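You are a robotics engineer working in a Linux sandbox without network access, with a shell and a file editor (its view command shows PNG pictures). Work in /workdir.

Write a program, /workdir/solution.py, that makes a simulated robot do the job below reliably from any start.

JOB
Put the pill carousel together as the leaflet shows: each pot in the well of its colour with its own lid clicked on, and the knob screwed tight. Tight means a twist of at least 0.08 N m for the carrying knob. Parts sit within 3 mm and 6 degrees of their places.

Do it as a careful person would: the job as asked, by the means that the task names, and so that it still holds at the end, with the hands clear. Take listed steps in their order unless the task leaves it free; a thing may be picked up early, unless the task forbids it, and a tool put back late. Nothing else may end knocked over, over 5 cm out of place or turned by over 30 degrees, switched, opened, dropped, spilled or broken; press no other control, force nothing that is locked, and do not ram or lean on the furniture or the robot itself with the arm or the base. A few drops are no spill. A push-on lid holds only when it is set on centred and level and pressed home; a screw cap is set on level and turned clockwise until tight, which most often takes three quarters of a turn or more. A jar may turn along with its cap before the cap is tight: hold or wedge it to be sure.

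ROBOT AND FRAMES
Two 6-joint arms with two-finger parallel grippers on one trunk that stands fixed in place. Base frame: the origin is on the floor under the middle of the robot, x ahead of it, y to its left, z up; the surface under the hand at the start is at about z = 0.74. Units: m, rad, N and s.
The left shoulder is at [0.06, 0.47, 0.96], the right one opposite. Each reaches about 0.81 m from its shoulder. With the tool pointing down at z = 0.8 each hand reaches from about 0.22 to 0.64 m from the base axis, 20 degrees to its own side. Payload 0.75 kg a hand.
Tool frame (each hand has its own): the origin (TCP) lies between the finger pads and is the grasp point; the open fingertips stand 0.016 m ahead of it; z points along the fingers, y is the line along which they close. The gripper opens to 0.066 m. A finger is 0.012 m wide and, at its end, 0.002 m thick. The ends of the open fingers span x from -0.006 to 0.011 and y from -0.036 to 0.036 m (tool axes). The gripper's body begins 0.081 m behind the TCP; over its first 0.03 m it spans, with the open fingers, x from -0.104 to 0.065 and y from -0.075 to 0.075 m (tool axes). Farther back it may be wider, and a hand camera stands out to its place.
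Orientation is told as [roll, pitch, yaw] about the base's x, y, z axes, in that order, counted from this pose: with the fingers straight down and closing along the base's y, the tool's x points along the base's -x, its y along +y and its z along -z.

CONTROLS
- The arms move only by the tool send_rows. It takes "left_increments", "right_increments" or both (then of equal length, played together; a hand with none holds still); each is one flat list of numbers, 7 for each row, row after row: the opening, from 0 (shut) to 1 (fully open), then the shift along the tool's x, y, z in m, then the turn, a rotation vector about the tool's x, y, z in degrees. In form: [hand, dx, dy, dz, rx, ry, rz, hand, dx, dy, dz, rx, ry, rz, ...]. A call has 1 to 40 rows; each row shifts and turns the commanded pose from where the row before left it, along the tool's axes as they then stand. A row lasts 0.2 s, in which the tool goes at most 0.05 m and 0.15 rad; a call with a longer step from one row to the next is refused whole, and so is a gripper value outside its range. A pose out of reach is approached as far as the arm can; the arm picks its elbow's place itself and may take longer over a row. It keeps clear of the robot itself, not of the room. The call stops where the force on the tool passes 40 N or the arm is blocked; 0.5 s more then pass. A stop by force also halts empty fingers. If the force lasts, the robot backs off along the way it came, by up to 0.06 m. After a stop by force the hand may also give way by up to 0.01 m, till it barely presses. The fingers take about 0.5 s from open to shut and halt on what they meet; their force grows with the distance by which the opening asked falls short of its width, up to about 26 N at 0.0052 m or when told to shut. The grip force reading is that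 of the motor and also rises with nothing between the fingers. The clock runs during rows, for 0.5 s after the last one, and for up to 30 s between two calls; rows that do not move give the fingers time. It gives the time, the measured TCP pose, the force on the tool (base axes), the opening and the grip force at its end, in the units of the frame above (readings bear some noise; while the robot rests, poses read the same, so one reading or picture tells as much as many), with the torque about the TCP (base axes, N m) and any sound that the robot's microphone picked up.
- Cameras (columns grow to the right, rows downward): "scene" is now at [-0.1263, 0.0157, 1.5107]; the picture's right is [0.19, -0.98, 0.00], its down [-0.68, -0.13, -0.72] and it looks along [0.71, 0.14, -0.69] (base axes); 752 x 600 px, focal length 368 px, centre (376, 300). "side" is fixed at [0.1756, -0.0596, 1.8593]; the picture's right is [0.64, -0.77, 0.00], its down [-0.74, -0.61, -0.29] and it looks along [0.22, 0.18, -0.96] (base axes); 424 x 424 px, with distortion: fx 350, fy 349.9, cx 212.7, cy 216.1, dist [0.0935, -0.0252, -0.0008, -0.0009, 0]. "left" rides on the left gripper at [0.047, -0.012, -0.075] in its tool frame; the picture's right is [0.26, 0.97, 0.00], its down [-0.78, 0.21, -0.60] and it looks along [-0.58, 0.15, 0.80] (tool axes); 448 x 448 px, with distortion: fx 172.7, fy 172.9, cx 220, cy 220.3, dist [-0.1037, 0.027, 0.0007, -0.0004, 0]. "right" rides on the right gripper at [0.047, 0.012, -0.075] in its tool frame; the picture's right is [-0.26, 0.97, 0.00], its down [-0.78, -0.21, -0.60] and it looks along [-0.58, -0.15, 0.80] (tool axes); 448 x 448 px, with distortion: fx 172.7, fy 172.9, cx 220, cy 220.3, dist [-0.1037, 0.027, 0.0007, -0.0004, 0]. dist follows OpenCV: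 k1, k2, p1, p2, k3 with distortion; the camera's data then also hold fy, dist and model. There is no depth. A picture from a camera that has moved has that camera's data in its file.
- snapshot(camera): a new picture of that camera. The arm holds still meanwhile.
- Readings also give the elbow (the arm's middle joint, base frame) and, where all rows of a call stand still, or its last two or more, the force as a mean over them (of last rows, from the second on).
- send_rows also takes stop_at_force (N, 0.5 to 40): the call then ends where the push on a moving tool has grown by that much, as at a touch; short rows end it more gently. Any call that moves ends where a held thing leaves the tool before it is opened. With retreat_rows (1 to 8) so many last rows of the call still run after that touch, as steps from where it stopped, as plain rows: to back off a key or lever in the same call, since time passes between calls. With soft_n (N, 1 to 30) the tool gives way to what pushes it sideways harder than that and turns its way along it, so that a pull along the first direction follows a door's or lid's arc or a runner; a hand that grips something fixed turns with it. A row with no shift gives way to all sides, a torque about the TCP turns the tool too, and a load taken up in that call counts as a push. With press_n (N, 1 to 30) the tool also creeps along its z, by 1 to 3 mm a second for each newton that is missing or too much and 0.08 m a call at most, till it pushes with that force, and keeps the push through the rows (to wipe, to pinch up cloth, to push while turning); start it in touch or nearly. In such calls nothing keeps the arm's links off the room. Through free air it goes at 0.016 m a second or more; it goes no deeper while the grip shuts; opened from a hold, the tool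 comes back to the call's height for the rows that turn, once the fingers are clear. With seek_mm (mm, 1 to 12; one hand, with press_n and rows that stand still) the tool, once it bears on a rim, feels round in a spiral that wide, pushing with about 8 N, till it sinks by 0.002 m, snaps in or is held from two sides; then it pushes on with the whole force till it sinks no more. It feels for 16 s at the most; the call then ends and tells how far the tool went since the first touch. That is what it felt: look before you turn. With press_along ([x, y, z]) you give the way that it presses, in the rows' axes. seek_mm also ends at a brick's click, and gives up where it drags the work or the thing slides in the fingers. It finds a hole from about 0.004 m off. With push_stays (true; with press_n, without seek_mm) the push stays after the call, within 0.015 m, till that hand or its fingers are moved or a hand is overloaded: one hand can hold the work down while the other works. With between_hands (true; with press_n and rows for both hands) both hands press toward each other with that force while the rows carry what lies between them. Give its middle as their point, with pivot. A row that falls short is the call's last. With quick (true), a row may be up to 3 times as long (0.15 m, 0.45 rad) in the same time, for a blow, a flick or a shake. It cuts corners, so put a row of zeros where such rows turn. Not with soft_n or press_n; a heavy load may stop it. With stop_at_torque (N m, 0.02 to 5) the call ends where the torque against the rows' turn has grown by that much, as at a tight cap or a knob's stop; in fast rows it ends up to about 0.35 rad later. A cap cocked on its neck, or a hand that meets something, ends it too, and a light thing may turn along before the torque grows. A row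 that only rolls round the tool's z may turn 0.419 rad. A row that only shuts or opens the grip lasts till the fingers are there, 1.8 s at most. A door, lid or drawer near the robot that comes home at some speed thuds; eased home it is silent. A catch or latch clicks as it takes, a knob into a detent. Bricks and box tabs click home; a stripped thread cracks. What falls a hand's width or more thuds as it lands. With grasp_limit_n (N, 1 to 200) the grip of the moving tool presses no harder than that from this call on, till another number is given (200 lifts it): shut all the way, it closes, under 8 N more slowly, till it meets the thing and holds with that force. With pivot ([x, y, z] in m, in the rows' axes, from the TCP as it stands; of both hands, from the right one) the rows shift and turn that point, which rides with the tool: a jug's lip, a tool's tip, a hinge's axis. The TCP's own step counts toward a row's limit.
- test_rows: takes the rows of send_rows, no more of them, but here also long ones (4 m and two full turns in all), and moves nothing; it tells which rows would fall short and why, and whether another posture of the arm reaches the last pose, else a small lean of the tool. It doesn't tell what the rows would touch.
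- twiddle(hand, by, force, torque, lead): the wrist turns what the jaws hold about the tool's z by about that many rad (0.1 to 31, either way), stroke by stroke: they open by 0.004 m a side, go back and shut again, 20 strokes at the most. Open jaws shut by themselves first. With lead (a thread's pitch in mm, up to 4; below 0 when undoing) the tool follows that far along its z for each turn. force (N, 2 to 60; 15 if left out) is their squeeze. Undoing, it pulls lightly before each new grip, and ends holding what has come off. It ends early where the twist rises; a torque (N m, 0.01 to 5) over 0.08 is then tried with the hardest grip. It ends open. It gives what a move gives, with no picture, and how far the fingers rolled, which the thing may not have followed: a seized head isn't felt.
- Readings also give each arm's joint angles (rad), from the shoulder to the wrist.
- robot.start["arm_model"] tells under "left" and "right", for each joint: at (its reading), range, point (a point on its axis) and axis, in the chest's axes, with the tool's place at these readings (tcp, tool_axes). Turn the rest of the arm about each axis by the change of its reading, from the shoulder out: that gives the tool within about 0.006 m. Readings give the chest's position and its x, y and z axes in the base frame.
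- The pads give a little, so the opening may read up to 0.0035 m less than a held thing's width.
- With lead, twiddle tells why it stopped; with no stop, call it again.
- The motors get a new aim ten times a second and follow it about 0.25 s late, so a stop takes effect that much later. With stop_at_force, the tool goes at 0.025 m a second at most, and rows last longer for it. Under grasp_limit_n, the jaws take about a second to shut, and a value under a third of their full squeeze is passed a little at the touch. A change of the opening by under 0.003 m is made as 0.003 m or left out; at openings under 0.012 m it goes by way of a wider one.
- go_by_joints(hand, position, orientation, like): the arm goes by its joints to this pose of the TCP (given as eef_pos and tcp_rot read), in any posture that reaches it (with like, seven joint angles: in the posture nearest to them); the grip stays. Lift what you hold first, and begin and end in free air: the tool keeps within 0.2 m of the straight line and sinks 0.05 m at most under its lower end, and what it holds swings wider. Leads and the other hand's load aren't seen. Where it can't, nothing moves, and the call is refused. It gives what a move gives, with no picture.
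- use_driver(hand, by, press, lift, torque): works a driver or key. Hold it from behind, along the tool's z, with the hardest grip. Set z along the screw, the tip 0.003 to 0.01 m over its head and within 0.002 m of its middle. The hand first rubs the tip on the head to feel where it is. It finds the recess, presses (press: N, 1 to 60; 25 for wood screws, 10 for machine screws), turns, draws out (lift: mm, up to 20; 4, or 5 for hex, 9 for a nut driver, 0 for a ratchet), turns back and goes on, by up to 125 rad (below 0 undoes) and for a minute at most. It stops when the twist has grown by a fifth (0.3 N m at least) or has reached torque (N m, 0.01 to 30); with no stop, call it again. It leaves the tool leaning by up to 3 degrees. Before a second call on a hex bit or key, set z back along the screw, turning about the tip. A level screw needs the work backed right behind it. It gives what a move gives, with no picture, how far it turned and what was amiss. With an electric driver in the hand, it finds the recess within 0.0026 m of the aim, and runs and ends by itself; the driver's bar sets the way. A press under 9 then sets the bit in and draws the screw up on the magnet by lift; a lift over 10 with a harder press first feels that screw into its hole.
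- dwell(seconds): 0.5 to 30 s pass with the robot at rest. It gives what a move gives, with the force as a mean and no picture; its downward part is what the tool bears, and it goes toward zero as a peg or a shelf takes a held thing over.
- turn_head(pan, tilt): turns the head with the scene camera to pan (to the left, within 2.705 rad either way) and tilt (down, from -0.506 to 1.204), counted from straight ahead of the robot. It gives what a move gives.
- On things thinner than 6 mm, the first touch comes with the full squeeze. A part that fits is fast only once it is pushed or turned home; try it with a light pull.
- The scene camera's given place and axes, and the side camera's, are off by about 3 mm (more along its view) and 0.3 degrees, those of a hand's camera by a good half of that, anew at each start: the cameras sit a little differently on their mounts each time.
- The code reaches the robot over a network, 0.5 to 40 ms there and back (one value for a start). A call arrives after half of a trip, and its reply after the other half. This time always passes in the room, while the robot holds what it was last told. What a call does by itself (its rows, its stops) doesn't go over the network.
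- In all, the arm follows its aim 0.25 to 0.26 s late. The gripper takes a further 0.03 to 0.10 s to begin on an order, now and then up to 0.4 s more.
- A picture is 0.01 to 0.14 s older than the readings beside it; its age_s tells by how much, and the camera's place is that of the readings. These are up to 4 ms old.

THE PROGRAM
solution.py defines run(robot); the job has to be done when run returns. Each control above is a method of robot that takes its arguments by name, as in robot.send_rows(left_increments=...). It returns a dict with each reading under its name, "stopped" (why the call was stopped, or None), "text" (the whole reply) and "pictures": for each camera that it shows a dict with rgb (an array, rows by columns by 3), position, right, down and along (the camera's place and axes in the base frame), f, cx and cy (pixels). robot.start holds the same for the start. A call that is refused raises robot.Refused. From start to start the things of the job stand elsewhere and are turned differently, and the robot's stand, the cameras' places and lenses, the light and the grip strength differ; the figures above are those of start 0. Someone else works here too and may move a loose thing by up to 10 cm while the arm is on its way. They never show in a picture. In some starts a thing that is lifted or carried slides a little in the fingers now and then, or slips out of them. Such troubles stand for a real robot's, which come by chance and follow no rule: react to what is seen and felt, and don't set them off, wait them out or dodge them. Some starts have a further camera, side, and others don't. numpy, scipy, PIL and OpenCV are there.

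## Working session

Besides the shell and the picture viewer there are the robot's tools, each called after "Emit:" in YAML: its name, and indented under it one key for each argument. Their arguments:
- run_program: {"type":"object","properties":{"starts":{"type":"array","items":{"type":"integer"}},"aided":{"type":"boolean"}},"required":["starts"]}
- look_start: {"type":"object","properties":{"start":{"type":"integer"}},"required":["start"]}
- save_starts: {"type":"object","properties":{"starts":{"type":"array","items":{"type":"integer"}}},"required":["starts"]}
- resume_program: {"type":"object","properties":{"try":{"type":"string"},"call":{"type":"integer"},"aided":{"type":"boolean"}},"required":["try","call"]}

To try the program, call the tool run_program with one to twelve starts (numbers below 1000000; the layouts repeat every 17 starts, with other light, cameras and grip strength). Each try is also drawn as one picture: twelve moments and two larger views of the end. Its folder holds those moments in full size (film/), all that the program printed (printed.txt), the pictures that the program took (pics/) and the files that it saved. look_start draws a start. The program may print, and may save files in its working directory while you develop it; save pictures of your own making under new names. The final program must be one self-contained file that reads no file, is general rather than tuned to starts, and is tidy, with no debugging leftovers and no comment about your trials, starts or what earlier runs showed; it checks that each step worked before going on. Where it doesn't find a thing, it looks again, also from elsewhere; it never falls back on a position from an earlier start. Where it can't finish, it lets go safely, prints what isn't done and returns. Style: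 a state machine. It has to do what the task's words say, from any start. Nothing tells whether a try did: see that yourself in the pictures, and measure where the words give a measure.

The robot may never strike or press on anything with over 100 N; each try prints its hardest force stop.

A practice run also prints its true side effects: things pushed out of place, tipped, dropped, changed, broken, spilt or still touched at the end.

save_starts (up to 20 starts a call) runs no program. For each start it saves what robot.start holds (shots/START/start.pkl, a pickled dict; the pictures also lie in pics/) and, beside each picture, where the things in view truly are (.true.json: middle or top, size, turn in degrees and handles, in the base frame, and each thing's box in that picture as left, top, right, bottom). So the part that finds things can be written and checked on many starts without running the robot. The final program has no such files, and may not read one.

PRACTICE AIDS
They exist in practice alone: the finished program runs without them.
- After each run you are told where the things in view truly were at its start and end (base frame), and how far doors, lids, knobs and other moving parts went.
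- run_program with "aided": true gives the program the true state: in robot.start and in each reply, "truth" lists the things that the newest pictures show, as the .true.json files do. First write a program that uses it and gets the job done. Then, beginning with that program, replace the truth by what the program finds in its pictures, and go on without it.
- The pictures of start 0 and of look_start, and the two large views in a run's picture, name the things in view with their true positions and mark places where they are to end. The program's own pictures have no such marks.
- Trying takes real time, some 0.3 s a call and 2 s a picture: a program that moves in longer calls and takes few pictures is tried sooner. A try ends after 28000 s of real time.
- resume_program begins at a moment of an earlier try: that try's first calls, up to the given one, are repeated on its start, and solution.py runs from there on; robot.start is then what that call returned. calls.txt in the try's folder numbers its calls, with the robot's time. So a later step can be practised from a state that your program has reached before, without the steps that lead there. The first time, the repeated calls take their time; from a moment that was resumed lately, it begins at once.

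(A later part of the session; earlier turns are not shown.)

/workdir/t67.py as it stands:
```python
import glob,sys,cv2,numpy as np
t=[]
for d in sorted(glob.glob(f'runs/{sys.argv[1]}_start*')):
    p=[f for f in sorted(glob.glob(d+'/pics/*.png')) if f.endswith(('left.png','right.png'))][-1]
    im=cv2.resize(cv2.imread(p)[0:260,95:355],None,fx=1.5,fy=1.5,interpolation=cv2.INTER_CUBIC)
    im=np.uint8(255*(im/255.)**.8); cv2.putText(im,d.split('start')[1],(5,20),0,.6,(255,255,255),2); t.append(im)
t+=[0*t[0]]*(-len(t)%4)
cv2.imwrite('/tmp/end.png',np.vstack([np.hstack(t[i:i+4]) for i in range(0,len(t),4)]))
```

View /tmp/end.png

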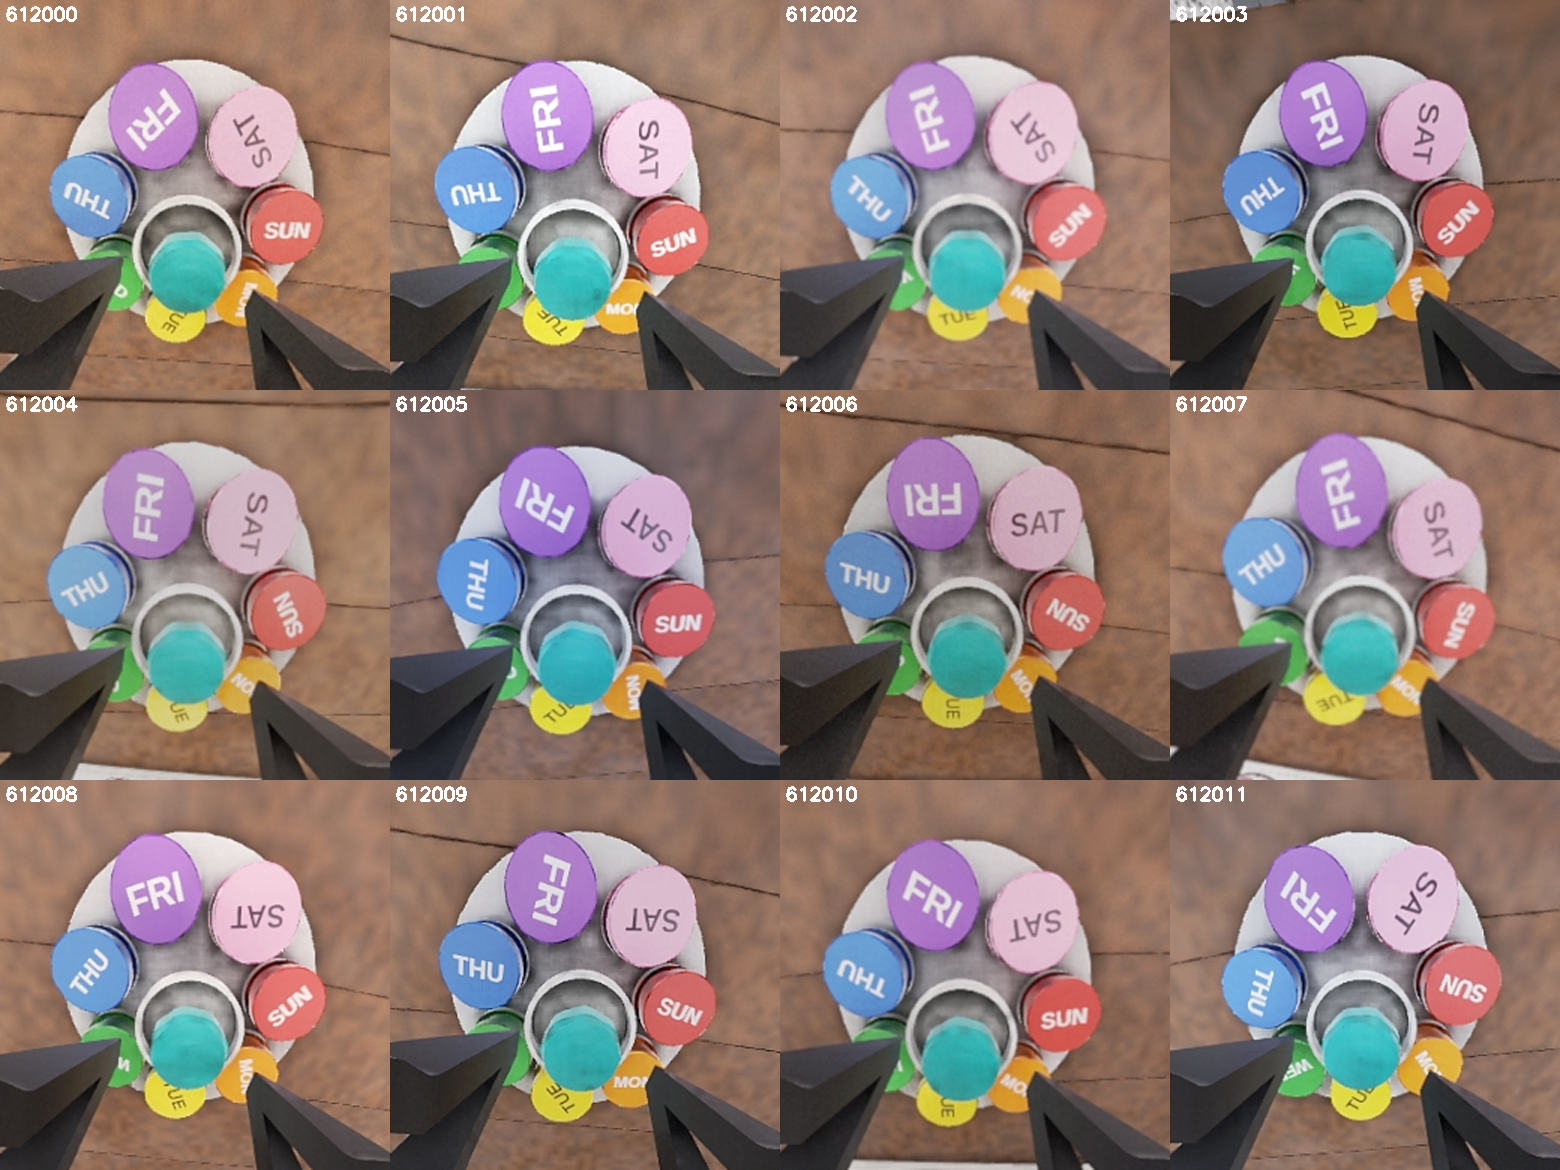

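View /workdir/runs/033_start612003/film.png

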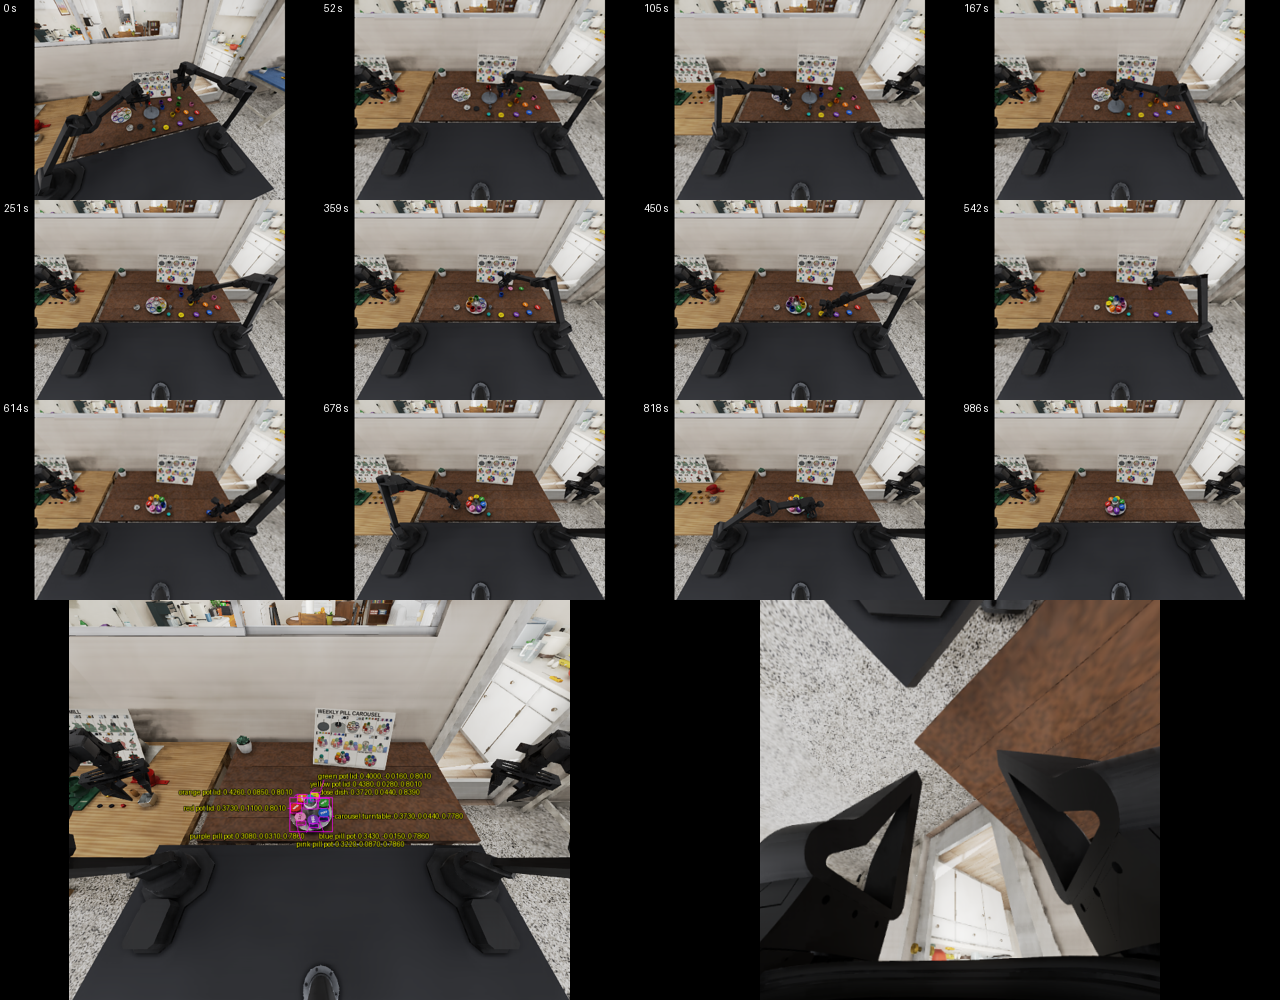

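Emit:
run_program:
  starts: [612012,612013,612014,612015,612016,731003,731005,731008,731010,731012,731014,731015]

```text
start 612012: the program ran to its end; ended at 878 s after 523 calls; force stops 0; side effects: none; picture: runs/034_start612012/film.png
truly, at the start (base frame, m): carousel foot middle [0.524, -0.028, 0.806], turned -177.0 degrees; glide ring middle [0.328, 0.082, 0.744], turned -61.0 degrees; carousel turntable middle [0.492, 0.176, 0.754], turned -3.0 degrees; red pill pot middle [0.353, -0.067, 0.757], turned -24.0 degrees; orange pill pot middle [0.389, -0.329, 0.757], turned 34.0 degrees; yellow pill pot middle [0.726, -0.334, 0.757], turned -180.0 degrees; green pill pot middle [0.409, -0.51, 0.757], turned 157.0 degrees; blue pill pot middle [0.566, -0.379, 0.757], turned 180.0 degrees; purple pill pot middle [0.401, -0.188, 0.757], turned -169.0 degrees; pink pill pot middle [0.556, -0.3, 0.757], turned -100.0 degrees; long column middle [0.347, 0.287, 0.76], turned -75.0 degrees; dose dish middle [0.527, 0.399, 0.747], turned 116.0 degrees; short column middle [0.294, 0.312, 0.746], turned 1.0 degrees; red pot lid middle [0.484, -0.214, 0.746], turned 38.0 degrees; orange pot lid middle [0.308, -0.354, 0.746], turned 154.0 degrees; yellow pot lid middle [0.295, -0.269, 0.746], turned 13.0 degrees
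truly, at the end (base frame, m): carousel foot middle [0.366, 0.006, 0.805], turned -165.0 degrees; glide ring middle [0.366, 0.006, 0.76], turned -80.0 degrees; carousel turntable middle [0.366, 0.006, 0.778], turned -170.0 degrees; red pill pot middle [0.355, 0.072, 0.786], turned -156.0 degrees; orange pill pot middle [0.41, 0.057, 0.786], turned -115.0 degrees; yellow pill pot middle [0.434, 0.003, 0.786], turned -10.0 degrees; green pill pot middle [0.405, -0.048, 0.786], turned -68.0 degrees; blue pill pot middle [0.349, -0.058, 0.786], turned -114.0 degrees; purple pill pot middle [0.304, -0.02, 0.786], turned -178.0 degrees; pink pill pot middle [0.308, 0.037, 0.786], turned -140.0 degrees; long column middle [0.366, 0.006, 0.812], turned -98.0 degrees; dose dish middle [0.366, 0.006, 0.839], turned 69.0 degrees; short column middle [0.366, 0.006, 0.852], turned -21.0 degrees; red pot lid middle [0.355, 0.072, 0.801], turned -90.0 degrees; orange pot lid middle [0.41, 0.057, 0.801], turned -34.0 degrees; yellow pot lid middle [0.434, 0.003, 0.801], turned 118.0 degrees
The carousel is put together: every lid clicked, and the knob took 0.37 N m.

start 612013: the program ran to its end; ended at 952 s after 565 calls; force stops 0; side effects: none; picture: runs/034_start612013/film.png
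truly, at the start (base frame, m): carousel foot middle [0.572, 0.075, 0.806], turned -92.0 degrees; glide ring middle [0.397, 0.021, 0.744], turned 32.0 degrees; carousel turntable middle [0.51, 0.411, 0.754], turned -64.0 degrees; red pill pot middle [0.599, 0.232, 0.757], turned -149.0 degrees; orange pill pot middle [0.475, 0.204, 0.757], turned -14.0 degrees; yellow pill pot middle [0.665, -0.189, 0.757], turned 162.0 degrees; green pill pot middle [0.525, -0.264, 0.757], turned -70.0 degrees; blue pill pot middle [0.651, -0.304, 0.757], turned 67.0 degrees; purple pill pot middle [0.495, -0.338, 0.757], turned -110.0 degrees; pink pill pot middle [0.65, -0.072, 0.757], turned 116.0 degrees; long column middle [0.536, 0.241, 0.76], turned 169.0 degrees; dose dish middle [0.4, 0.219, 0.747], turned -84.0 degrees; short column middle [0.283, 0.486, 0.746], turned -10.0 degrees; red pot lid middle [0.463, -0.451, 0.746], turned -169.0 degrees; orange pot lid middle [0.293, -0.05, 0.746], turned -47.0 degrees; yellow pot lid middle [0.391, -0.069, 0.746], turned 50.0 degrees
truly, at the end (base frame, m): carousel foot middle [0.443, 0.085, 0.805], turned -101.0 degrees; glide ring middle [0.443, 0.086, 0.76], turned 19.0 degrees; carousel turntable middle [0.443, 0.086, 0.778], turned -174.0 degrees; red pill pot middle [0.436, 0.152, 0.786], turned 146.0 degrees; orange pill pot middle [0.491, 0.132, 0.786], turned -80.0 degrees; yellow pill pot middle [0.509, 0.077, 0.786], turned -39.0 degrees; green pill pot middle [0.478, 0.029, 0.786], turned 20.0 degrees; blue pill pot middle [0.42, 0.023, 0.786], turned 126.0 degrees; purple pill pot middle [0.38, 0.065, 0.786], turned -106.0 degrees; pink pill pot middle [0.388, 0.122, 0.786], turned 34.0 degrees; long column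 middle [0.443, 0.085, 0.812], turned 148.0 degrees; dose dish middle [0.443, 0.085, 0.839], turned -86.0 degrees; short column middle [0.443, 0.085, 0.852], turned -61.0 degrees; red pot lid middle [0.436, 0.152, 0.801], turned 69.0 degrees; orange pot lid middle [0.491, 0.132, 0.801], turned -107.0 degrees; yellow pot lid middle [0.509, 0.077, 0.801], turned 157.0 degrees
The carousel is put together: every lid clicked, and the knob took 0.50 N m.

start 612014: the program ran to its end; ended at 900 s after 548 calls; force stops 0; side effects: none; picture: runs/034_start612014/film.png
truly, at the start (base frame, m): carousel foot middle [0.571, 0.075, 0.806], turned 102.0 degrees; glide ring middle [0.405, 0.087, 0.744], turned -10.0 degrees; carousel turntable middle [0.529, 0.333, 0.754], turned 12.0 degrees; red pill pot middle [0.499, -0.078, 0.757], turned 14.0 degrees; orange pill pot middle [0.445, -0.4, 0.757], turned -138.0 degrees; yellow pill pot middle [0.549, -0.4, 0.757], turned 93.0 degrees; green pill pot middle [0.549, -0.169, 0.757], turned 90.0 degrees; blue pill pot middle [0.622, -0.158, 0.757], turned 111.0 degrees; purple pill pot middle [0.685, -0.236, 0.757], turned -72.0 degrees; pink pill pot middle [0.462, -0.486, 0.757], turned -60.0 degrees; long column middle [0.308, 0.137, 0.76], turned -62.0 degrees; dose dish middle [0.342, 0.331, 0.747], turned -73.0 degrees; short column middle [0.286, 0.438, 0.746], turned -164.0 degrees; red pot lid middle [0.315, -0.232, 0.746], turned -41.0 degrees; orange pot lid middle [0.475, -0.217, 0.746], turned -80.0 degrees; yellow pot lid middle [0.393, -0.148, 0.746], turned -62.0 degrees
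truly, at the end (base frame, m): carousel foot middle [0.435, 0.078, 0.805], turned 86.0 degrees; glide ring middle [0.435, 0.078, 0.76], turned -25.0 degrees; carousel turntable middle [0.435, 0.078, 0.778], turned -178.0 degrees; red pill pot middle [0.432, 0.144, 0.786], turned -109.0 degrees; orange pill pot middle [0.485, 0.121, 0.786], turned 93.0 degrees; yellow pill pot middle [0.5, 0.066, 0.786], turned -105.0 degrees; green pill pot middle [0.467, 0.019, 0.786], turned 179.0 degrees; blue pill pot middle [0.408, 0.017, 0.786], turned 151.0 degrees; purple pill pot middle [0.371, 0.06, 0.786], turned -79.0 degrees; pink pill pot middle [0.381, 0.118, 0.786], turned -108.0 degrees; long column middle [0.434, 0.078, 0.812], turned -60.0 degrees; dose dish middle [0.434, 0.078, 0.839], turned -98.0 degrees; short column middle [0.434, 0.078, 0.852], turned 154.0 degrees; red pot lid middle [0.432, 0.144, 0.801], turned 157.0 degrees; orange pot lid middle [0.485, 0.121, 0.801], turned 127.0 degrees; yellow pot lid middle [0.5, 0.066, 0.801], turned 89.0 degrees
The carousel is put together: every lid clicked, and the knob took 0.27 N m.

start 612015: the program ran to its end; ended at 899 s after 542 calls; force stops 0; side effects: none; picture: runs/034_start612015/film.png
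truly, at the start (base frame, m): carousel foot middle [0.478, -0.024, 0.806], turned -99.0 degrees; glide ring middle [0.313, 0.059, 0.744], turned -55.0 degrees; carousel turntable middle [0.514, 0.271, 0.754], turned 157.0 degrees; red pill pot middle [0.58, -0.237, 0.757], turned -27.0 degrees; orange pill pot middle [0.5, -0.4, 0.757], turned 112.0 degrees; yellow pill pot middle [0.655, -0.051, 0.757], turned -7.0 degrees; green pill pot middle [0.413, -0.511, 0.757], turned -116.0 degrees; blue pill pot middle [0.69, -0.337, 0.757], turned -74.0 degrees; purple pill pot middle [0.503, -0.26, 0.757], turned -104.0 degrees; pink pill pot middle [0.464, -0.179, 0.757], turned 126.0 degrees; long column middle [0.345, 0.138, 0.76], turned -67.0 degrees; dose dish middle [0.326, 0.245, 0.747], turned -56.0 degrees; short column middle [0.438, 0.438, 0.746], turned 134.0 degrees; red pot lid middle [0.307, -0.373, 0.746], turned -104.0 degrees; orange pot lid middle [0.517, -0.506, 0.746], turned 117.0 degrees; yellow pot lid middle [0.34, -0.187, 0.746], turned 72.0 degrees
truly, at the end (base frame, m): carousel foot middle [0.419, 0.07, 0.805], turned -107.0 degrees; glide ring middle [0.419, 0.07, 0.76], turned -109.0 degrees; carousel turntable middle [0.419, 0.07, 0.778], turned 176.0 degrees; red pill pot middle [0.422, 0.136, 0.786], turned -145.0 degrees; orange pill pot middle [0.473, 0.108, 0.786], turned -40.0 degrees; yellow pill pot middle [0.482, 0.051, 0.786], turned 103.0 degrees; green pill pot middle [0.444, 0.009, 0.786], turned 6.0 degrees; blue pill pot middle [0.386, 0.012, 0.786], turned -20.0 degrees; purple pill pot middle [0.353, 0.06, 0.786], turned -116.0 degrees; pink pill pot middle [0.37, 0.115, 0.786], turned 49.0 degrees; long column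 middle [0.418, 0.07, 0.812], turned -89.0 degrees; dose dish middle [0.418, 0.07, 0.839], turned -79.0 degrees; short column middle [0.418, 0.07, 0.852], turned 77.0 degrees; red pot lid middle [0.422, 0.136, 0.801], turned 107.0 degrees; orange pot lid middle [0.473, 0.108, 0.801], turned 9.0 degrees; yellow pot lid middle [0.482, 0.051, 0.801], turned 158.0 degrees
The carousel is put together: every lid clicked, and the knob took 0.37 N m.

start 612016: the program ran to its end; ended at 863 s after 504 calls; force stops 0; side effects: none; picture: runs/034_start612016/film.png
truly, at the start (base frame, m): carousel foot middle [0.426, 0.014, 0.806], turned -90.0 degrees; glide ring middle [0.295, 0.162, 0.744], turned -67.0 degrees; carousel turntable middle [0.485, 0.37, 0.754], turned 2.0 degrees; red pill pot middle [0.582, 0.057, 0.757], turned 4.0 degrees; orange pill pot middle [0.716, -0.276, 0.757], turned 30.0 degrees; yellow pill pot middle [0.426, -0.365, 0.757], turned 176.0 degrees; green pill pot middle [0.454, -0.247, 0.757], turned 11.0 degrees; blue pill pot middle [0.557, -0.185, 0.757], turned 150.0 degrees; purple pill pot middle [0.333, -0.333, 0.757], turned -30.0 degrees; pink pill pot middle [0.489, -0.447, 0.757], turned 144.0 degrees; long column middle [0.49, 0.134, 0.76], turned -175.0 degrees; dose dish middle [0.331, 0.496, 0.747], turned 103.0 degrees; short column middle [0.421, 0.145, 0.746], turned 152.0 degrees; red pot lid middle [0.4, -0.494, 0.746], turned -104.0 degrees; orange pot lid middle [0.353, -0.153, 0.746], turned 111.0 degrees; yellow pot lid middle [0.465, -0.151, 0.746], turned 123.0 degrees
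truly, at the end (base frame, m): carousel foot middle [0.4, 0.04, 0.805], turned -87.0 degrees; glide ring middle [0.4, 0.04, 0.76], turned -76.0 degrees; carousel turntable middle [0.4, 0.04, 0.778], turned -166.0 degrees; red pill pot middle [0.385, 0.105, 0.786], turned -13.0 degrees; orange pill pot middle [0.44, 0.093, 0.786], turned -122.0 degrees; yellow pill pot middle [0.466, 0.041, 0.786], turned -17.0 degrees; green pill pot middle [0.442, -0.011, 0.786], turned 112.0 degrees; blue pill pot middle [0.386, -0.024, 0.786], turned 173.0 degrees; purple pill pot middle [0.34, 0.011, 0.786], turned -41.0 degrees; pink pill pot middle [0.34, 0.069, 0.786], turned 119.0 degrees; long column middle [0.4, 0.04, 0.812], turned -142.0 degrees; dose dish middle [0.4, 0.04, 0.839], turned 49.0 degrees; short column middle [0.4, 0.04, 0.852], turned -171.0 degrees; red pot lid middle [0.385, 0.105, 0.801], turned 159.0 degrees; orange pot lid middle [0.44, 0.093, 0.801], turned -98.0 degrees; yellow pot lid middle [0.466, 0.041, 0.801], turned -84.0 degrees
The carousel is put together: every lid clicked, and the knob took 0.53 N m.

start 731003: the program ran to its end; ended at 930 s after 539 calls; force stops 0; side effects: none; picture: runs/034_start731003/film.png
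truly, at the start (base frame, m): carousel foot middle [0.491, -0.095, 0.806], turned -91.0 degrees; glide ring middle [0.36, 0.035, 0.744], turned 176.0 degrees; carousel turntable middle [0.543, 0.2, 0.754], turned 113.0 degrees; red pill pot middle [0.631, -0.09, 0.757], turned -173.0 degrees; orange pill pot middle [0.443, -0.361, 0.757], turned 173.0 degrees; yellow pill pot middle [0.402, -0.29, 0.757], turned -83.0 degrees; green pill pot middle [0.523, -0.403, 0.757], turned 100.0 degrees; blue pill pot middle [0.521, -0.219, 0.757], turned 17.0 degrees; purple pill pot middle [0.599, -0.228, 0.757], turned -98.0 degrees; pink pill pot middle [0.482, -0.541, 0.757], turned -94.0 degrees; long column middle [0.362, -0.093, 0.76], turned -67.0 degrees; dose dish middle [0.368, 0.124, 0.747], turned -90.0 degrees; short column middle [0.279, 0.34, 0.746], turned 12.0 degrees; red pot lid middle [0.371, -0.544, 0.746], turned -172.0 degrees; orange pot lid middle [0.404, -0.438, 0.746], turned -172.0 degrees; yellow pot lid middle [0.289, -0.188, 0.746], turned 104.0 degrees
truly, at the end (base frame, m): carousel foot middle [0.386, 0.037, 0.805], turned -79.0 degrees; glide ring middle [0.387, 0.037, 0.76], turned 138.0 degrees; carousel turntable middle [0.386, 0.037, 0.778], turned -173.0 degrees; red pill pot middle [0.379, 0.104, 0.786], turned 72.0 degrees; orange pill pot middle [0.434, 0.084, 0.786], turned 19.0 degrees; yellow pill pot middle [0.453, 0.03, 0.786], turned 68.0 degrees; green pill pot middle [0.421, -0.019, 0.786], turned -142.0 degrees; blue pill pot middle [0.365, -0.026, 0.786], turned 58.0 degrees; purple pill pot middle [0.324, 0.016, 0.786], turned -111.0 degrees; pink pill pot middle [0.33, 0.073, 0.786], turned -115.0 degrees;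 long column middle [0.387, 0.037, 0.812], turned -64.0 degrees; dose dish middle [0.387, 0.037, 0.839], turned -100.0 degrees; red pot lid middle [0.379, 0.104, 0.801], turned 144.0 degrees; orange pot lid middle [0.434, 0.084, 0.801], turned 24.0 degrees; yellow pot lid middle [0.453, 0.03, 0.801], turned -164.0 degrees; green pot lid middle [0.421, -0.019, 0.801], turned -53.0 degrees
Setback: the ring is not where it was
Setback: the left arm: stopped in row 6 (left hand): the held thing left the tool; the commanded pose is now the measured one
The carousel is put together: every lid clicked, and the knob took 0.45 N m.

start 731005: the program ran to its end; ended at 1020 s after 591 calls; force stops 0; side effects: none; picture: runs/034_start731005/film.png
truly, at the start (base frame, m): carousel foot middle [0.483, 0.183, 0.806], turned -97.0 degrees; glide ring middle [0.35, 0.296, 0.744], turned -87.0 degrees; carousel turntable middle [0.556, 0.421, 0.754], turned -64.0 degrees; red pill pot middle [0.699, -0.105, 0.757], turned 23.0 degrees; orange pill pot middle [0.523, 0.034, 0.757], turned -94.0 degrees; yellow pill pot middle [0.598, -0.163, 0.757], turned -60.0 degrees; green pill pot middle [0.495, -0.236, 0.757], turned -13.0 degrees; blue pill pot middle [0.681, -0.245, 0.757], turned -64.0 degrees; purple pill pot middle [0.523, -0.044, 0.757], turned 94.0 degrees; pink pill pot middle [0.646, 0.184, 0.757], turned 75.0 degrees; long column middle [0.352, 0.071, 0.76], turned -94.0 degrees; dose dish middle [0.352, 0.376, 0.747], turned -5.0 degrees; short column middle [0.285, 0.369, 0.746], turned -9.0 degrees; red pot lid middle [0.34, -0.152, 0.746], turned -94.0 degrees; orange pot lid middle [0.589, -0.064, 0.746], turned 9.0 degrees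; yellow pot lid middle [0.453, -0.152, 0.746], turned -33.0 degrees
truly, at the end (base frame, m): carousel foot middle [0.405, 0.124, 0.805], turned -109.0 degrees; glide ring middle [0.405, 0.124, 0.76], turned -97.0 degrees; carousel turntable middle [0.405, 0.124, 0.778], turned -171.0 degrees; red pill pot middle [0.394, 0.189, 0.786], turned -48.0 degrees; orange pill pot middle [0.45, 0.172, 0.786], turned 179.0 degrees; yellow pill pot middle [0.471, 0.119, 0.786], turned 92.0 degrees; green pill pot middle [0.443, 0.069, 0.786], turned 84.0 degrees; blue pill pot middle [0.385, 0.061, 0.786], turned -8.0 degrees; purple pill pot middle [0.343, 0.1, 0.786], turned 80.0 degrees; pink pill pot middle [0.347, 0.158, 0.786], turned 2.0 degrees; long column middle [0.404, 0.124, 0.812], turned -79.0 degrees; dose dish middle [0.405, 0.123, 0.839], turned -33.0 degrees; short column middle [0.405, 0.124, 0.852], turned -31.0 degrees; red pot lid middle [0.394, 0.189, 0.801], turned 103.0 degrees; orange pot lid middle [0.45, 0.172, 0.801], turned -158.0 degrees; yellow pot lid middle [0.471, 0.119, 0.801], turned 115.0 degrees
Setback: the pink pot is not where it was
The carousel is put together: every lid clicked, and the knob took 0.34 N m.

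start 731008: the program ran to its end; ended at 979 s after 583 calls; force stops 0; side effects: none; picture: runs/034_start731008/film.png
truly, at the start (base frame, m): carousel foot middle [0.54, -0.03, 0.806], turned -90.0 degrees; glide ring middle [0.398, 0.124, 0.744], turned -26.0 degrees; carousel turntable middle [0.563, 0.319, 0.754], turned 23.0 degrees; red pill pot middle [0.547, 0.137, 0.757], turned 161.0 degrees; orange pill pot middle [0.435, -0.526, 0.757], turned -175.0 degrees; yellow pill pot middle [0.595, -0.343, 0.757], turned -95.0 degrees; green pill pot middle [0.513, -0.35, 0.757], turned -77.0 degrees; blue pill pot middle [0.661, -0.094, 0.757], turned 96.0 degrees; purple pill pot middle [0.712, -0.354, 0.757], turned 22.0 degrees; pink pill pot middle [0.679, -0.275, 0.757], turned 113.0 degrees; long column middle [0.408, 0.002, 0.76], turned -109.0 degrees; dose dish middle [0.362, 0.211, 0.747], turned 177.0 degrees; short column middle [0.404, 0.341, 0.746], turned -12.0 degrees; red pot lid middle [0.723, -0.433, 0.746], turned -136.0 degrees; orange pot lid middle [0.471, -0.453, 0.746], turned -177.0 degrees; yellow pot lid middle [0.391, -0.247, 0.746], turned -86.0 degrees
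truly, at the end (base frame, m): carousel foot middle [0.417, 0.079, 0.805], turned -92.0 degrees; glide ring middle [0.417, 0.08, 0.76], turned -48.0 degrees; carousel turntable middle [0.417, 0.079, 0.778], turned 177.0 degrees; red pill pot middle [0.42, 0.145, 0.786], turned 54.0 degrees; orange pill pot middle [0.471, 0.118, 0.786], turned 50.0 degrees; yellow pill pot middle [0.48, 0.061, 0.786], turned 58.0 degrees; green pill pot middle [0.443, 0.018, 0.786], turned 23.0 degrees; blue pill pot middle [0.385, 0.021, 0.786], turned 151.0 degrees; purple pill pot middle [0.351, 0.069, 0.786], turned 20.0 degrees; pink pill pot middle [0.368, 0.124, 0.786], turned 56.0 degrees; long column middle [0.416, 0.079, 0.812], turned -116.0 degrees; dose dish middle [0.416, 0.079, 0.839], turned 157.0 degrees; short column middle [0.416, 0.08, 0.852], turned -53.0 degrees; red pot lid middle [0.42, 0.145, 0.801], turned 130.0 degrees; orange pot lid middle [0.471, 0.118, 0.801], turned 1.0 degrees; yellow pot lid middle [0.48, 0.061, 0.801], turned 11.0 degrees
The carousel is put together: every lid clicked, and the knob took 0.38 N m.

start 731010: the program ran to its end; ended at 1089 s after 640 calls; force stops 0; side effects: none; picture: runs/034_start731010/film.png
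truly, at the start (base frame, m): carousel foot middle [0.477, 0.137, 0.806], turned 178.0 degrees; glide ring middle [0.294, 0.105, 0.744], turned 11.0 degrees; carousel turntable middle [0.436, 0.376, 0.754], turned -4.0 degrees; red pill pot middle [0.507, -0.01, 0.757], turned 90.0 degrees; orange pill pot middle [0.46, -0.347, 0.757], turned 42.0 degrees; yellow pill pot middle [0.361, -0.268, 0.757], turned 168.0 degrees; green pill pot middle [0.355, -0.343, 0.757], turned -95.0 degrees; blue pill pot middle [0.554, -0.107, 0.757], turned -179.0 degrees; purple pill pot middle [0.62, -0.346, 0.757], turned -115.0 degrees; pink pill pot middle [0.443, -0.155, 0.757], turned -122.0 degrees; long column middle [0.292, 0.231, 0.76], turned 4.0 degrees; dose dish middle [0.28, 0.371, 0.747], turned -108.0 degrees; short column middle [0.365, 0.143, 0.746], turned 1.0 degrees; red pot lid middle [0.249, -0.431, 0.746], turned -111.0 degrees; orange pot lid middle [0.561, -0.253, 0.746], turned -137.0 degrees; yellow pot lid middle [0.256, -0.067, 0.746], turned -56.0 degrees
truly, at the end (base frame, m): carousel foot middle [0.479, 0.112, 0.805], turned 175.0 degrees; glide ring middle [0.479, 0.112, 0.76], turned 17.0 degrees; carousel turntable middle [0.479, 0.112, 0.778], turned -175.0 degrees; red pill pot middle [0.472, 0.178, 0.786], turned 72.0 degrees; orange pill pot middle [0.526, 0.158, 0.786], turned -82.0 degrees; yellow pill pot middle [0.545, 0.103, 0.786], turned -16.0 degrees; green pill pot middle [0.514, 0.055, 0.786], turned -29.0 degrees; blue pill pot middle [0.456, 0.05, 0.786], turned -142.0 degrees; purple pill pot middle [0.415, 0.092, 0.786], turned -105.0 degrees; pink pill pot middle [0.422, 0.148, 0.786], turned 152.0 degrees; long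 column middle [0.478, 0.112, 0.812], turned 9.0 degrees; dose dish middle [0.478, 0.112, 0.839], turned -119.0 degrees; short column middle [0.479, 0.112, 0.852], turned -9.0 degrees; red pot lid middle [0.472, 0.178, 0.801], turned 122.0 degrees; orange pot lid middle [0.526, 0.158, 0.801], turned 63.0 degrees; yellow pot lid middle [0.545, 0.103, 0.801], turned 2.0 degrees
Setback: the red pot is not where it was
The carousel is put together: every lid clicked, and the knob took 0.32 N m.

start 731012: the program ran to its end; ended at 976 s after 561 calls; force stops 0; side effects: none; picture: runs/034_start731012/film.png
truly, at the start (base frame, m): carousel foot middle [0.524, -0.028, 0.806], turned -177.0 degrees; glide ring middle [0.328, 0.082, 0.744], turned -61.0 degrees; carousel turntable middle [0.492, 0.176, 0.754], turned -3.0 degrees; red pill pot middle [0.353, -0.067, 0.757], turned -24.0 degrees; orange pill pot middle [0.389, -0.329, 0.757], turned 34.0 degrees; yellow pill pot middle [0.726, -0.334, 0.757], turned -180.0 degrees; green pill pot middle [0.409, -0.51, 0.757], turned 157.0 degrees; blue pill pot middle [0.566, -0.379, 0.757], turned 180.0 degrees; purple pill pot middle [0.401, -0.188, 0.757], turned -169.0 degrees; pink pill pot middle [0.556, -0.3, 0.757], turned -100.0 degrees; long column middle [0.347, 0.287, 0.76], turned -75.0 degrees; dose dish middle [0.527, 0.399, 0.747], turned 116.0 degrees; short column middle [0.294, 0.312, 0.746], turned 1.0 degrees; red pot lid middle [0.484, -0.214, 0.746], turned 38.0 degrees; orange pot lid middle [0.308, -0.354, 0.746], turned 154.0 degrees; yellow pot lid middle [0.295, -0.269, 0.746], turned 13.0 degrees
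truly, at the end (base frame, m): carousel foot middle [0.372, 0.027, 0.805], turned -153.0 degrees; carousel turntable middle [0.372, 0.027, 0.778], turned -165.0 degrees; red pill pot middle [0.355, 0.092, 0.786], turned -153.0 degrees; orange pill pot middle [0.411, 0.08, 0.786], turned -113.0 degrees; yellow pill pot middle [0.438, 0.029, 0.786], turned -8.0 degrees; green pill pot middle [0.415, -0.023, 0.786], turned -65.0 degrees; blue pill pot middle [0.358, -0.038, 0.786], turned -107.0 degrees; purple pill pot middle [0.312, -0.003, 0.786], turned -172.0 degrees; pink pill pot middle [0.311, 0.054, 0.786], turned -134.0 degrees; long column middle [0.371, 0.026, 0.812], turned -93.0 degrees; dose dish middle [0.371, 0.027, 0.839], turned 74.0 degrees; short column middle [0.371, 0.026, 0.852], turned -17.0 degrees; red pot lid middle [0.355, 0.092, 0.801], turned -53.0 degrees; orange pot lid middle [0.411, 0.08, 0.801], turned -32.0 degrees; yellow pot lid middle [0.438, 0.029, 0.801], turned 120.0 degrees; green pot lid middle [0.415, -0.023, 0.801], turned 177.0 degrees
Setback: the fingers did not close on the foot
Setback: the left arm: stopped in row 11 (left hand): the held thing left the tool; the commanded pose is now the measured one
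The carousel is put together: every lid clicked, and the knob took 0.34 N m.

start 731014: the program ran to its end; ended at 890 s after 540 calls; force stops 0; side effects: none; picture: runs/034_start731014/film.png
truly, at the start (base frame, m): carousel foot middle [0.571, 0.076, 0.806], turned 102.0 degrees; glide ring middle [0.405, 0.087, 0.744], turned -10.0 degrees; carousel turntable middle [0.529, 0.333, 0.754], turned 12.0 degrees; red pill pot middle [0.499, -0.078, 0.757], turned 14.0 degrees; orange pill pot middle [0.445, -0.4, 0.757], turned -138.0 degrees; yellow pill pot middle [0.549, -0.4, 0.757], turned 93.0 degrees; green pill pot middle [0.549, -0.169, 0.757], turned 90.0 degrees; blue pill pot middle [0.622, -0.158, 0.757], turned 111.0 degrees; purple pill pot middle [0.685, -0.236, 0.757], turned -72.0 degrees; pink pill pot middle [0.462, -0.486, 0.757], turned -60.0 degrees; long column middle [0.308, 0.137, 0.76], turned -62.0 degrees; dose dish middle [0.342, 0.331, 0.747], turned -73.0 degrees; short column middle [0.286, 0.438, 0.746], turned -164.0 degrees; red pot lid middle [0.315, -0.232, 0.746], turned -41.0 degrees; orange pot lid middle [0.475, -0.217, 0.746], turned -80.0 degrees; yellow pot lid middle [0.393, -0.148, 0.746], turned -62.0 degrees
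truly, at the end (base frame, m): carousel foot middle [0.439, 0.088, 0.805], turned 92.0 degrees; glide ring middle [0.439, 0.088, 0.76], turned -19.0 degrees; carousel turntable middle [0.439, 0.088, 0.778], turned -174.0 degrees; red pill pot middle [0.432, 0.153, 0.786], turned -110.0 degrees; orange pill pot middle [0.486, 0.134, 0.786], turned 95.0 degrees; yellow pill pot middle [0.504, 0.08, 0.786], turned -97.0 degrees; green pill pot middle [0.475, 0.03, 0.786], turned -177.0 degrees; blue pill pot middle [0.417, 0.025, 0.786], turned 155.0 degrees; purple pill pot middle [0.375, 0.066, 0.786], turned -76.0 degrees; pink pill pot middle [0.383, 0.123, 0.786], turned -105.0 degrees; long column middle [0.438, 0.087, 0.812], turned -54.0 degrees; dose dish middle [0.438, 0.087, 0.839], turned -93.0 degrees; short column middle [0.438, 0.088, 0.852], turned 159.0 degrees; red pot lid middle [0.432, 0.153, 0.801], turned 157.0 degrees; orange pot lid middle [0.486, 0.134, 0.801], turned 96.0 degrees; yellow pot lid middle [0.504, 0.08, 0.801], turned 94.0 degrees
The carousel is put together: every lid clicked, and the knob took 0.26 N m.

start 731015: the program ran to its end; ended at 916 s after 569 calls; force stops 0; side effects: none; picture: runs/034_start731015/film.png
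truly, at the start (base frame, m): carousel foot middle [0.478, -0.024, 0.806], turned -99.0 degrees; glide ring middle [0.313, 0.059, 0.744], turned -55.0 degrees; carousel turntable middle [0.514, 0.271, 0.754], turned 157.0 degrees; red pill pot middle [0.58, -0.237, 0.757], turned -27.0 degrees; orange pill pot middle [0.5, -0.4, 0.757], turned 112.0 degrees; yellow pill pot middle [0.655, -0.051, 0.757], turned -7.0 degrees; green pill pot middle [0.413, -0.511, 0.757], turned -116.0 degrees; blue pill pot middle [0.69, -0.337, 0.757], turned -74.0 degrees; purple pill pot middle [0.503, -0.26, 0.757], turned -104.0 degrees; pink pill pot middle [0.464, -0.179, 0.757], turned 126.0 degrees; long column middle [0.345, 0.138, 0.76], turned -67.0 degrees; dose dish middle [0.326, 0.245, 0.747], turned -56.0 degrees; short column middle [0.438, 0.438, 0.746], turned 134.0 degrees; red pot lid middle [0.307, -0.373, 0.746], turned -104.0 degrees; orange pot lid middle [0.517, -0.506, 0.746], turned 117.0 degrees; yellow pot lid middle [0.34, -0.187, 0.746], turned 72.0 degrees
truly, at the end (base frame, m): carousel foot middle [0.425, 0.073, 0.805], turned -101.0 degrees; glide ring middle [0.425, 0.073, 0.76], turned -97.0 degrees; carousel turntable middle [0.424, 0.073, 0.778], turned 175.0 degrees; red pill pot middle [0.429, 0.14, 0.786], turned -147.0 degrees; orange pill pot middle [0.479, 0.11, 0.786], turned -40.0 degrees; yellow pill pot middle [0.488, 0.054, 0.786], turned 107.0 degrees; green pill pot middle [0.449, 0.011, 0.786], turned 4.0 degrees; blue pill pot middle [0.391, 0.016, 0.786], turned -20.0 degrees; purple pill pot middle [0.358, 0.064, 0.786], turned -121.0 degrees; pink pill pot middle [0.376, 0.119, 0.786], turned 50.0 degrees; long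 column middle [0.424, 0.073, 0.812], turned -82.0 degrees; dose dish middle [0.424, 0.073, 0.839], turned -73.0 degrees; short column middle [0.424, 0.073, 0.852], turned 83.0 degrees; red pot lid middle [0.429, 0.14, 0.801], turned 106.0 degrees; orange pot lid middle [0.479, 0.11, 0.801], turned 4.0 degrees; yellow pot lid middle [0.488, 0.054, 0.801], turned 156.0 degrees
The carousel is put together: every lid clicked, and the knob took 0.29 N m.
```

```bash
cd /workdir && python3 t67.py 034; cmp solution.py sol_033.py && echo unchanged; grep -hciE "thud|crack" runs/03[34]_*/calls.txt | tr '\n' ' '; echo; for r in 034_start731003 034_start731012; do ls runs/$r; grep -n -iE "left the tool|stopped" runs/$r/calls.txt | cut -c1-220 | head -5; done; head -3 runs/034_start731012/calls.txt | cut -c1-200
```

```text
unchanged
0 0 0 0 0 0 0 0 0 0 0 0 0 0 0 0 0 0 0 0 0 0 0 0 
calls.txt
film
film.png
pics
printed.txt
solution.py
calls.txt
film
film.png
pics
printed.txt
solution.py
1 0.8 s go_by_joints
2 1.5 s go_by_joints
3 7.2 s send_rows
```

View /tmp/end.png

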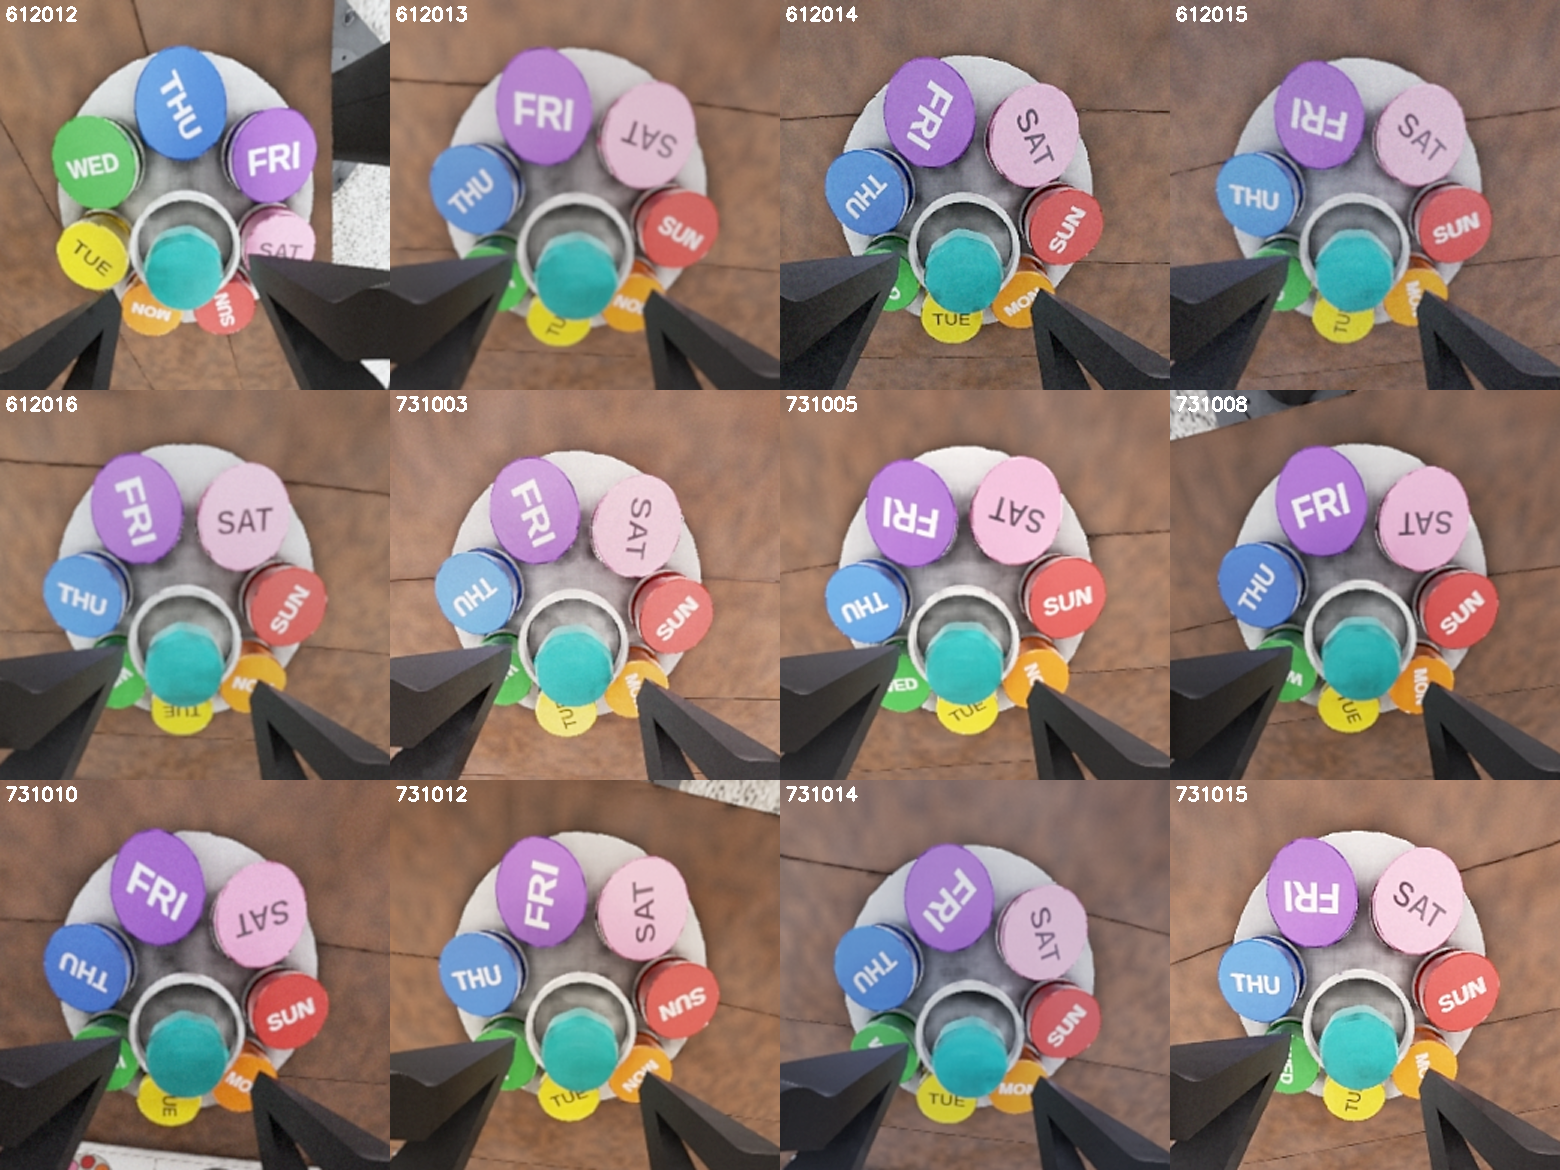

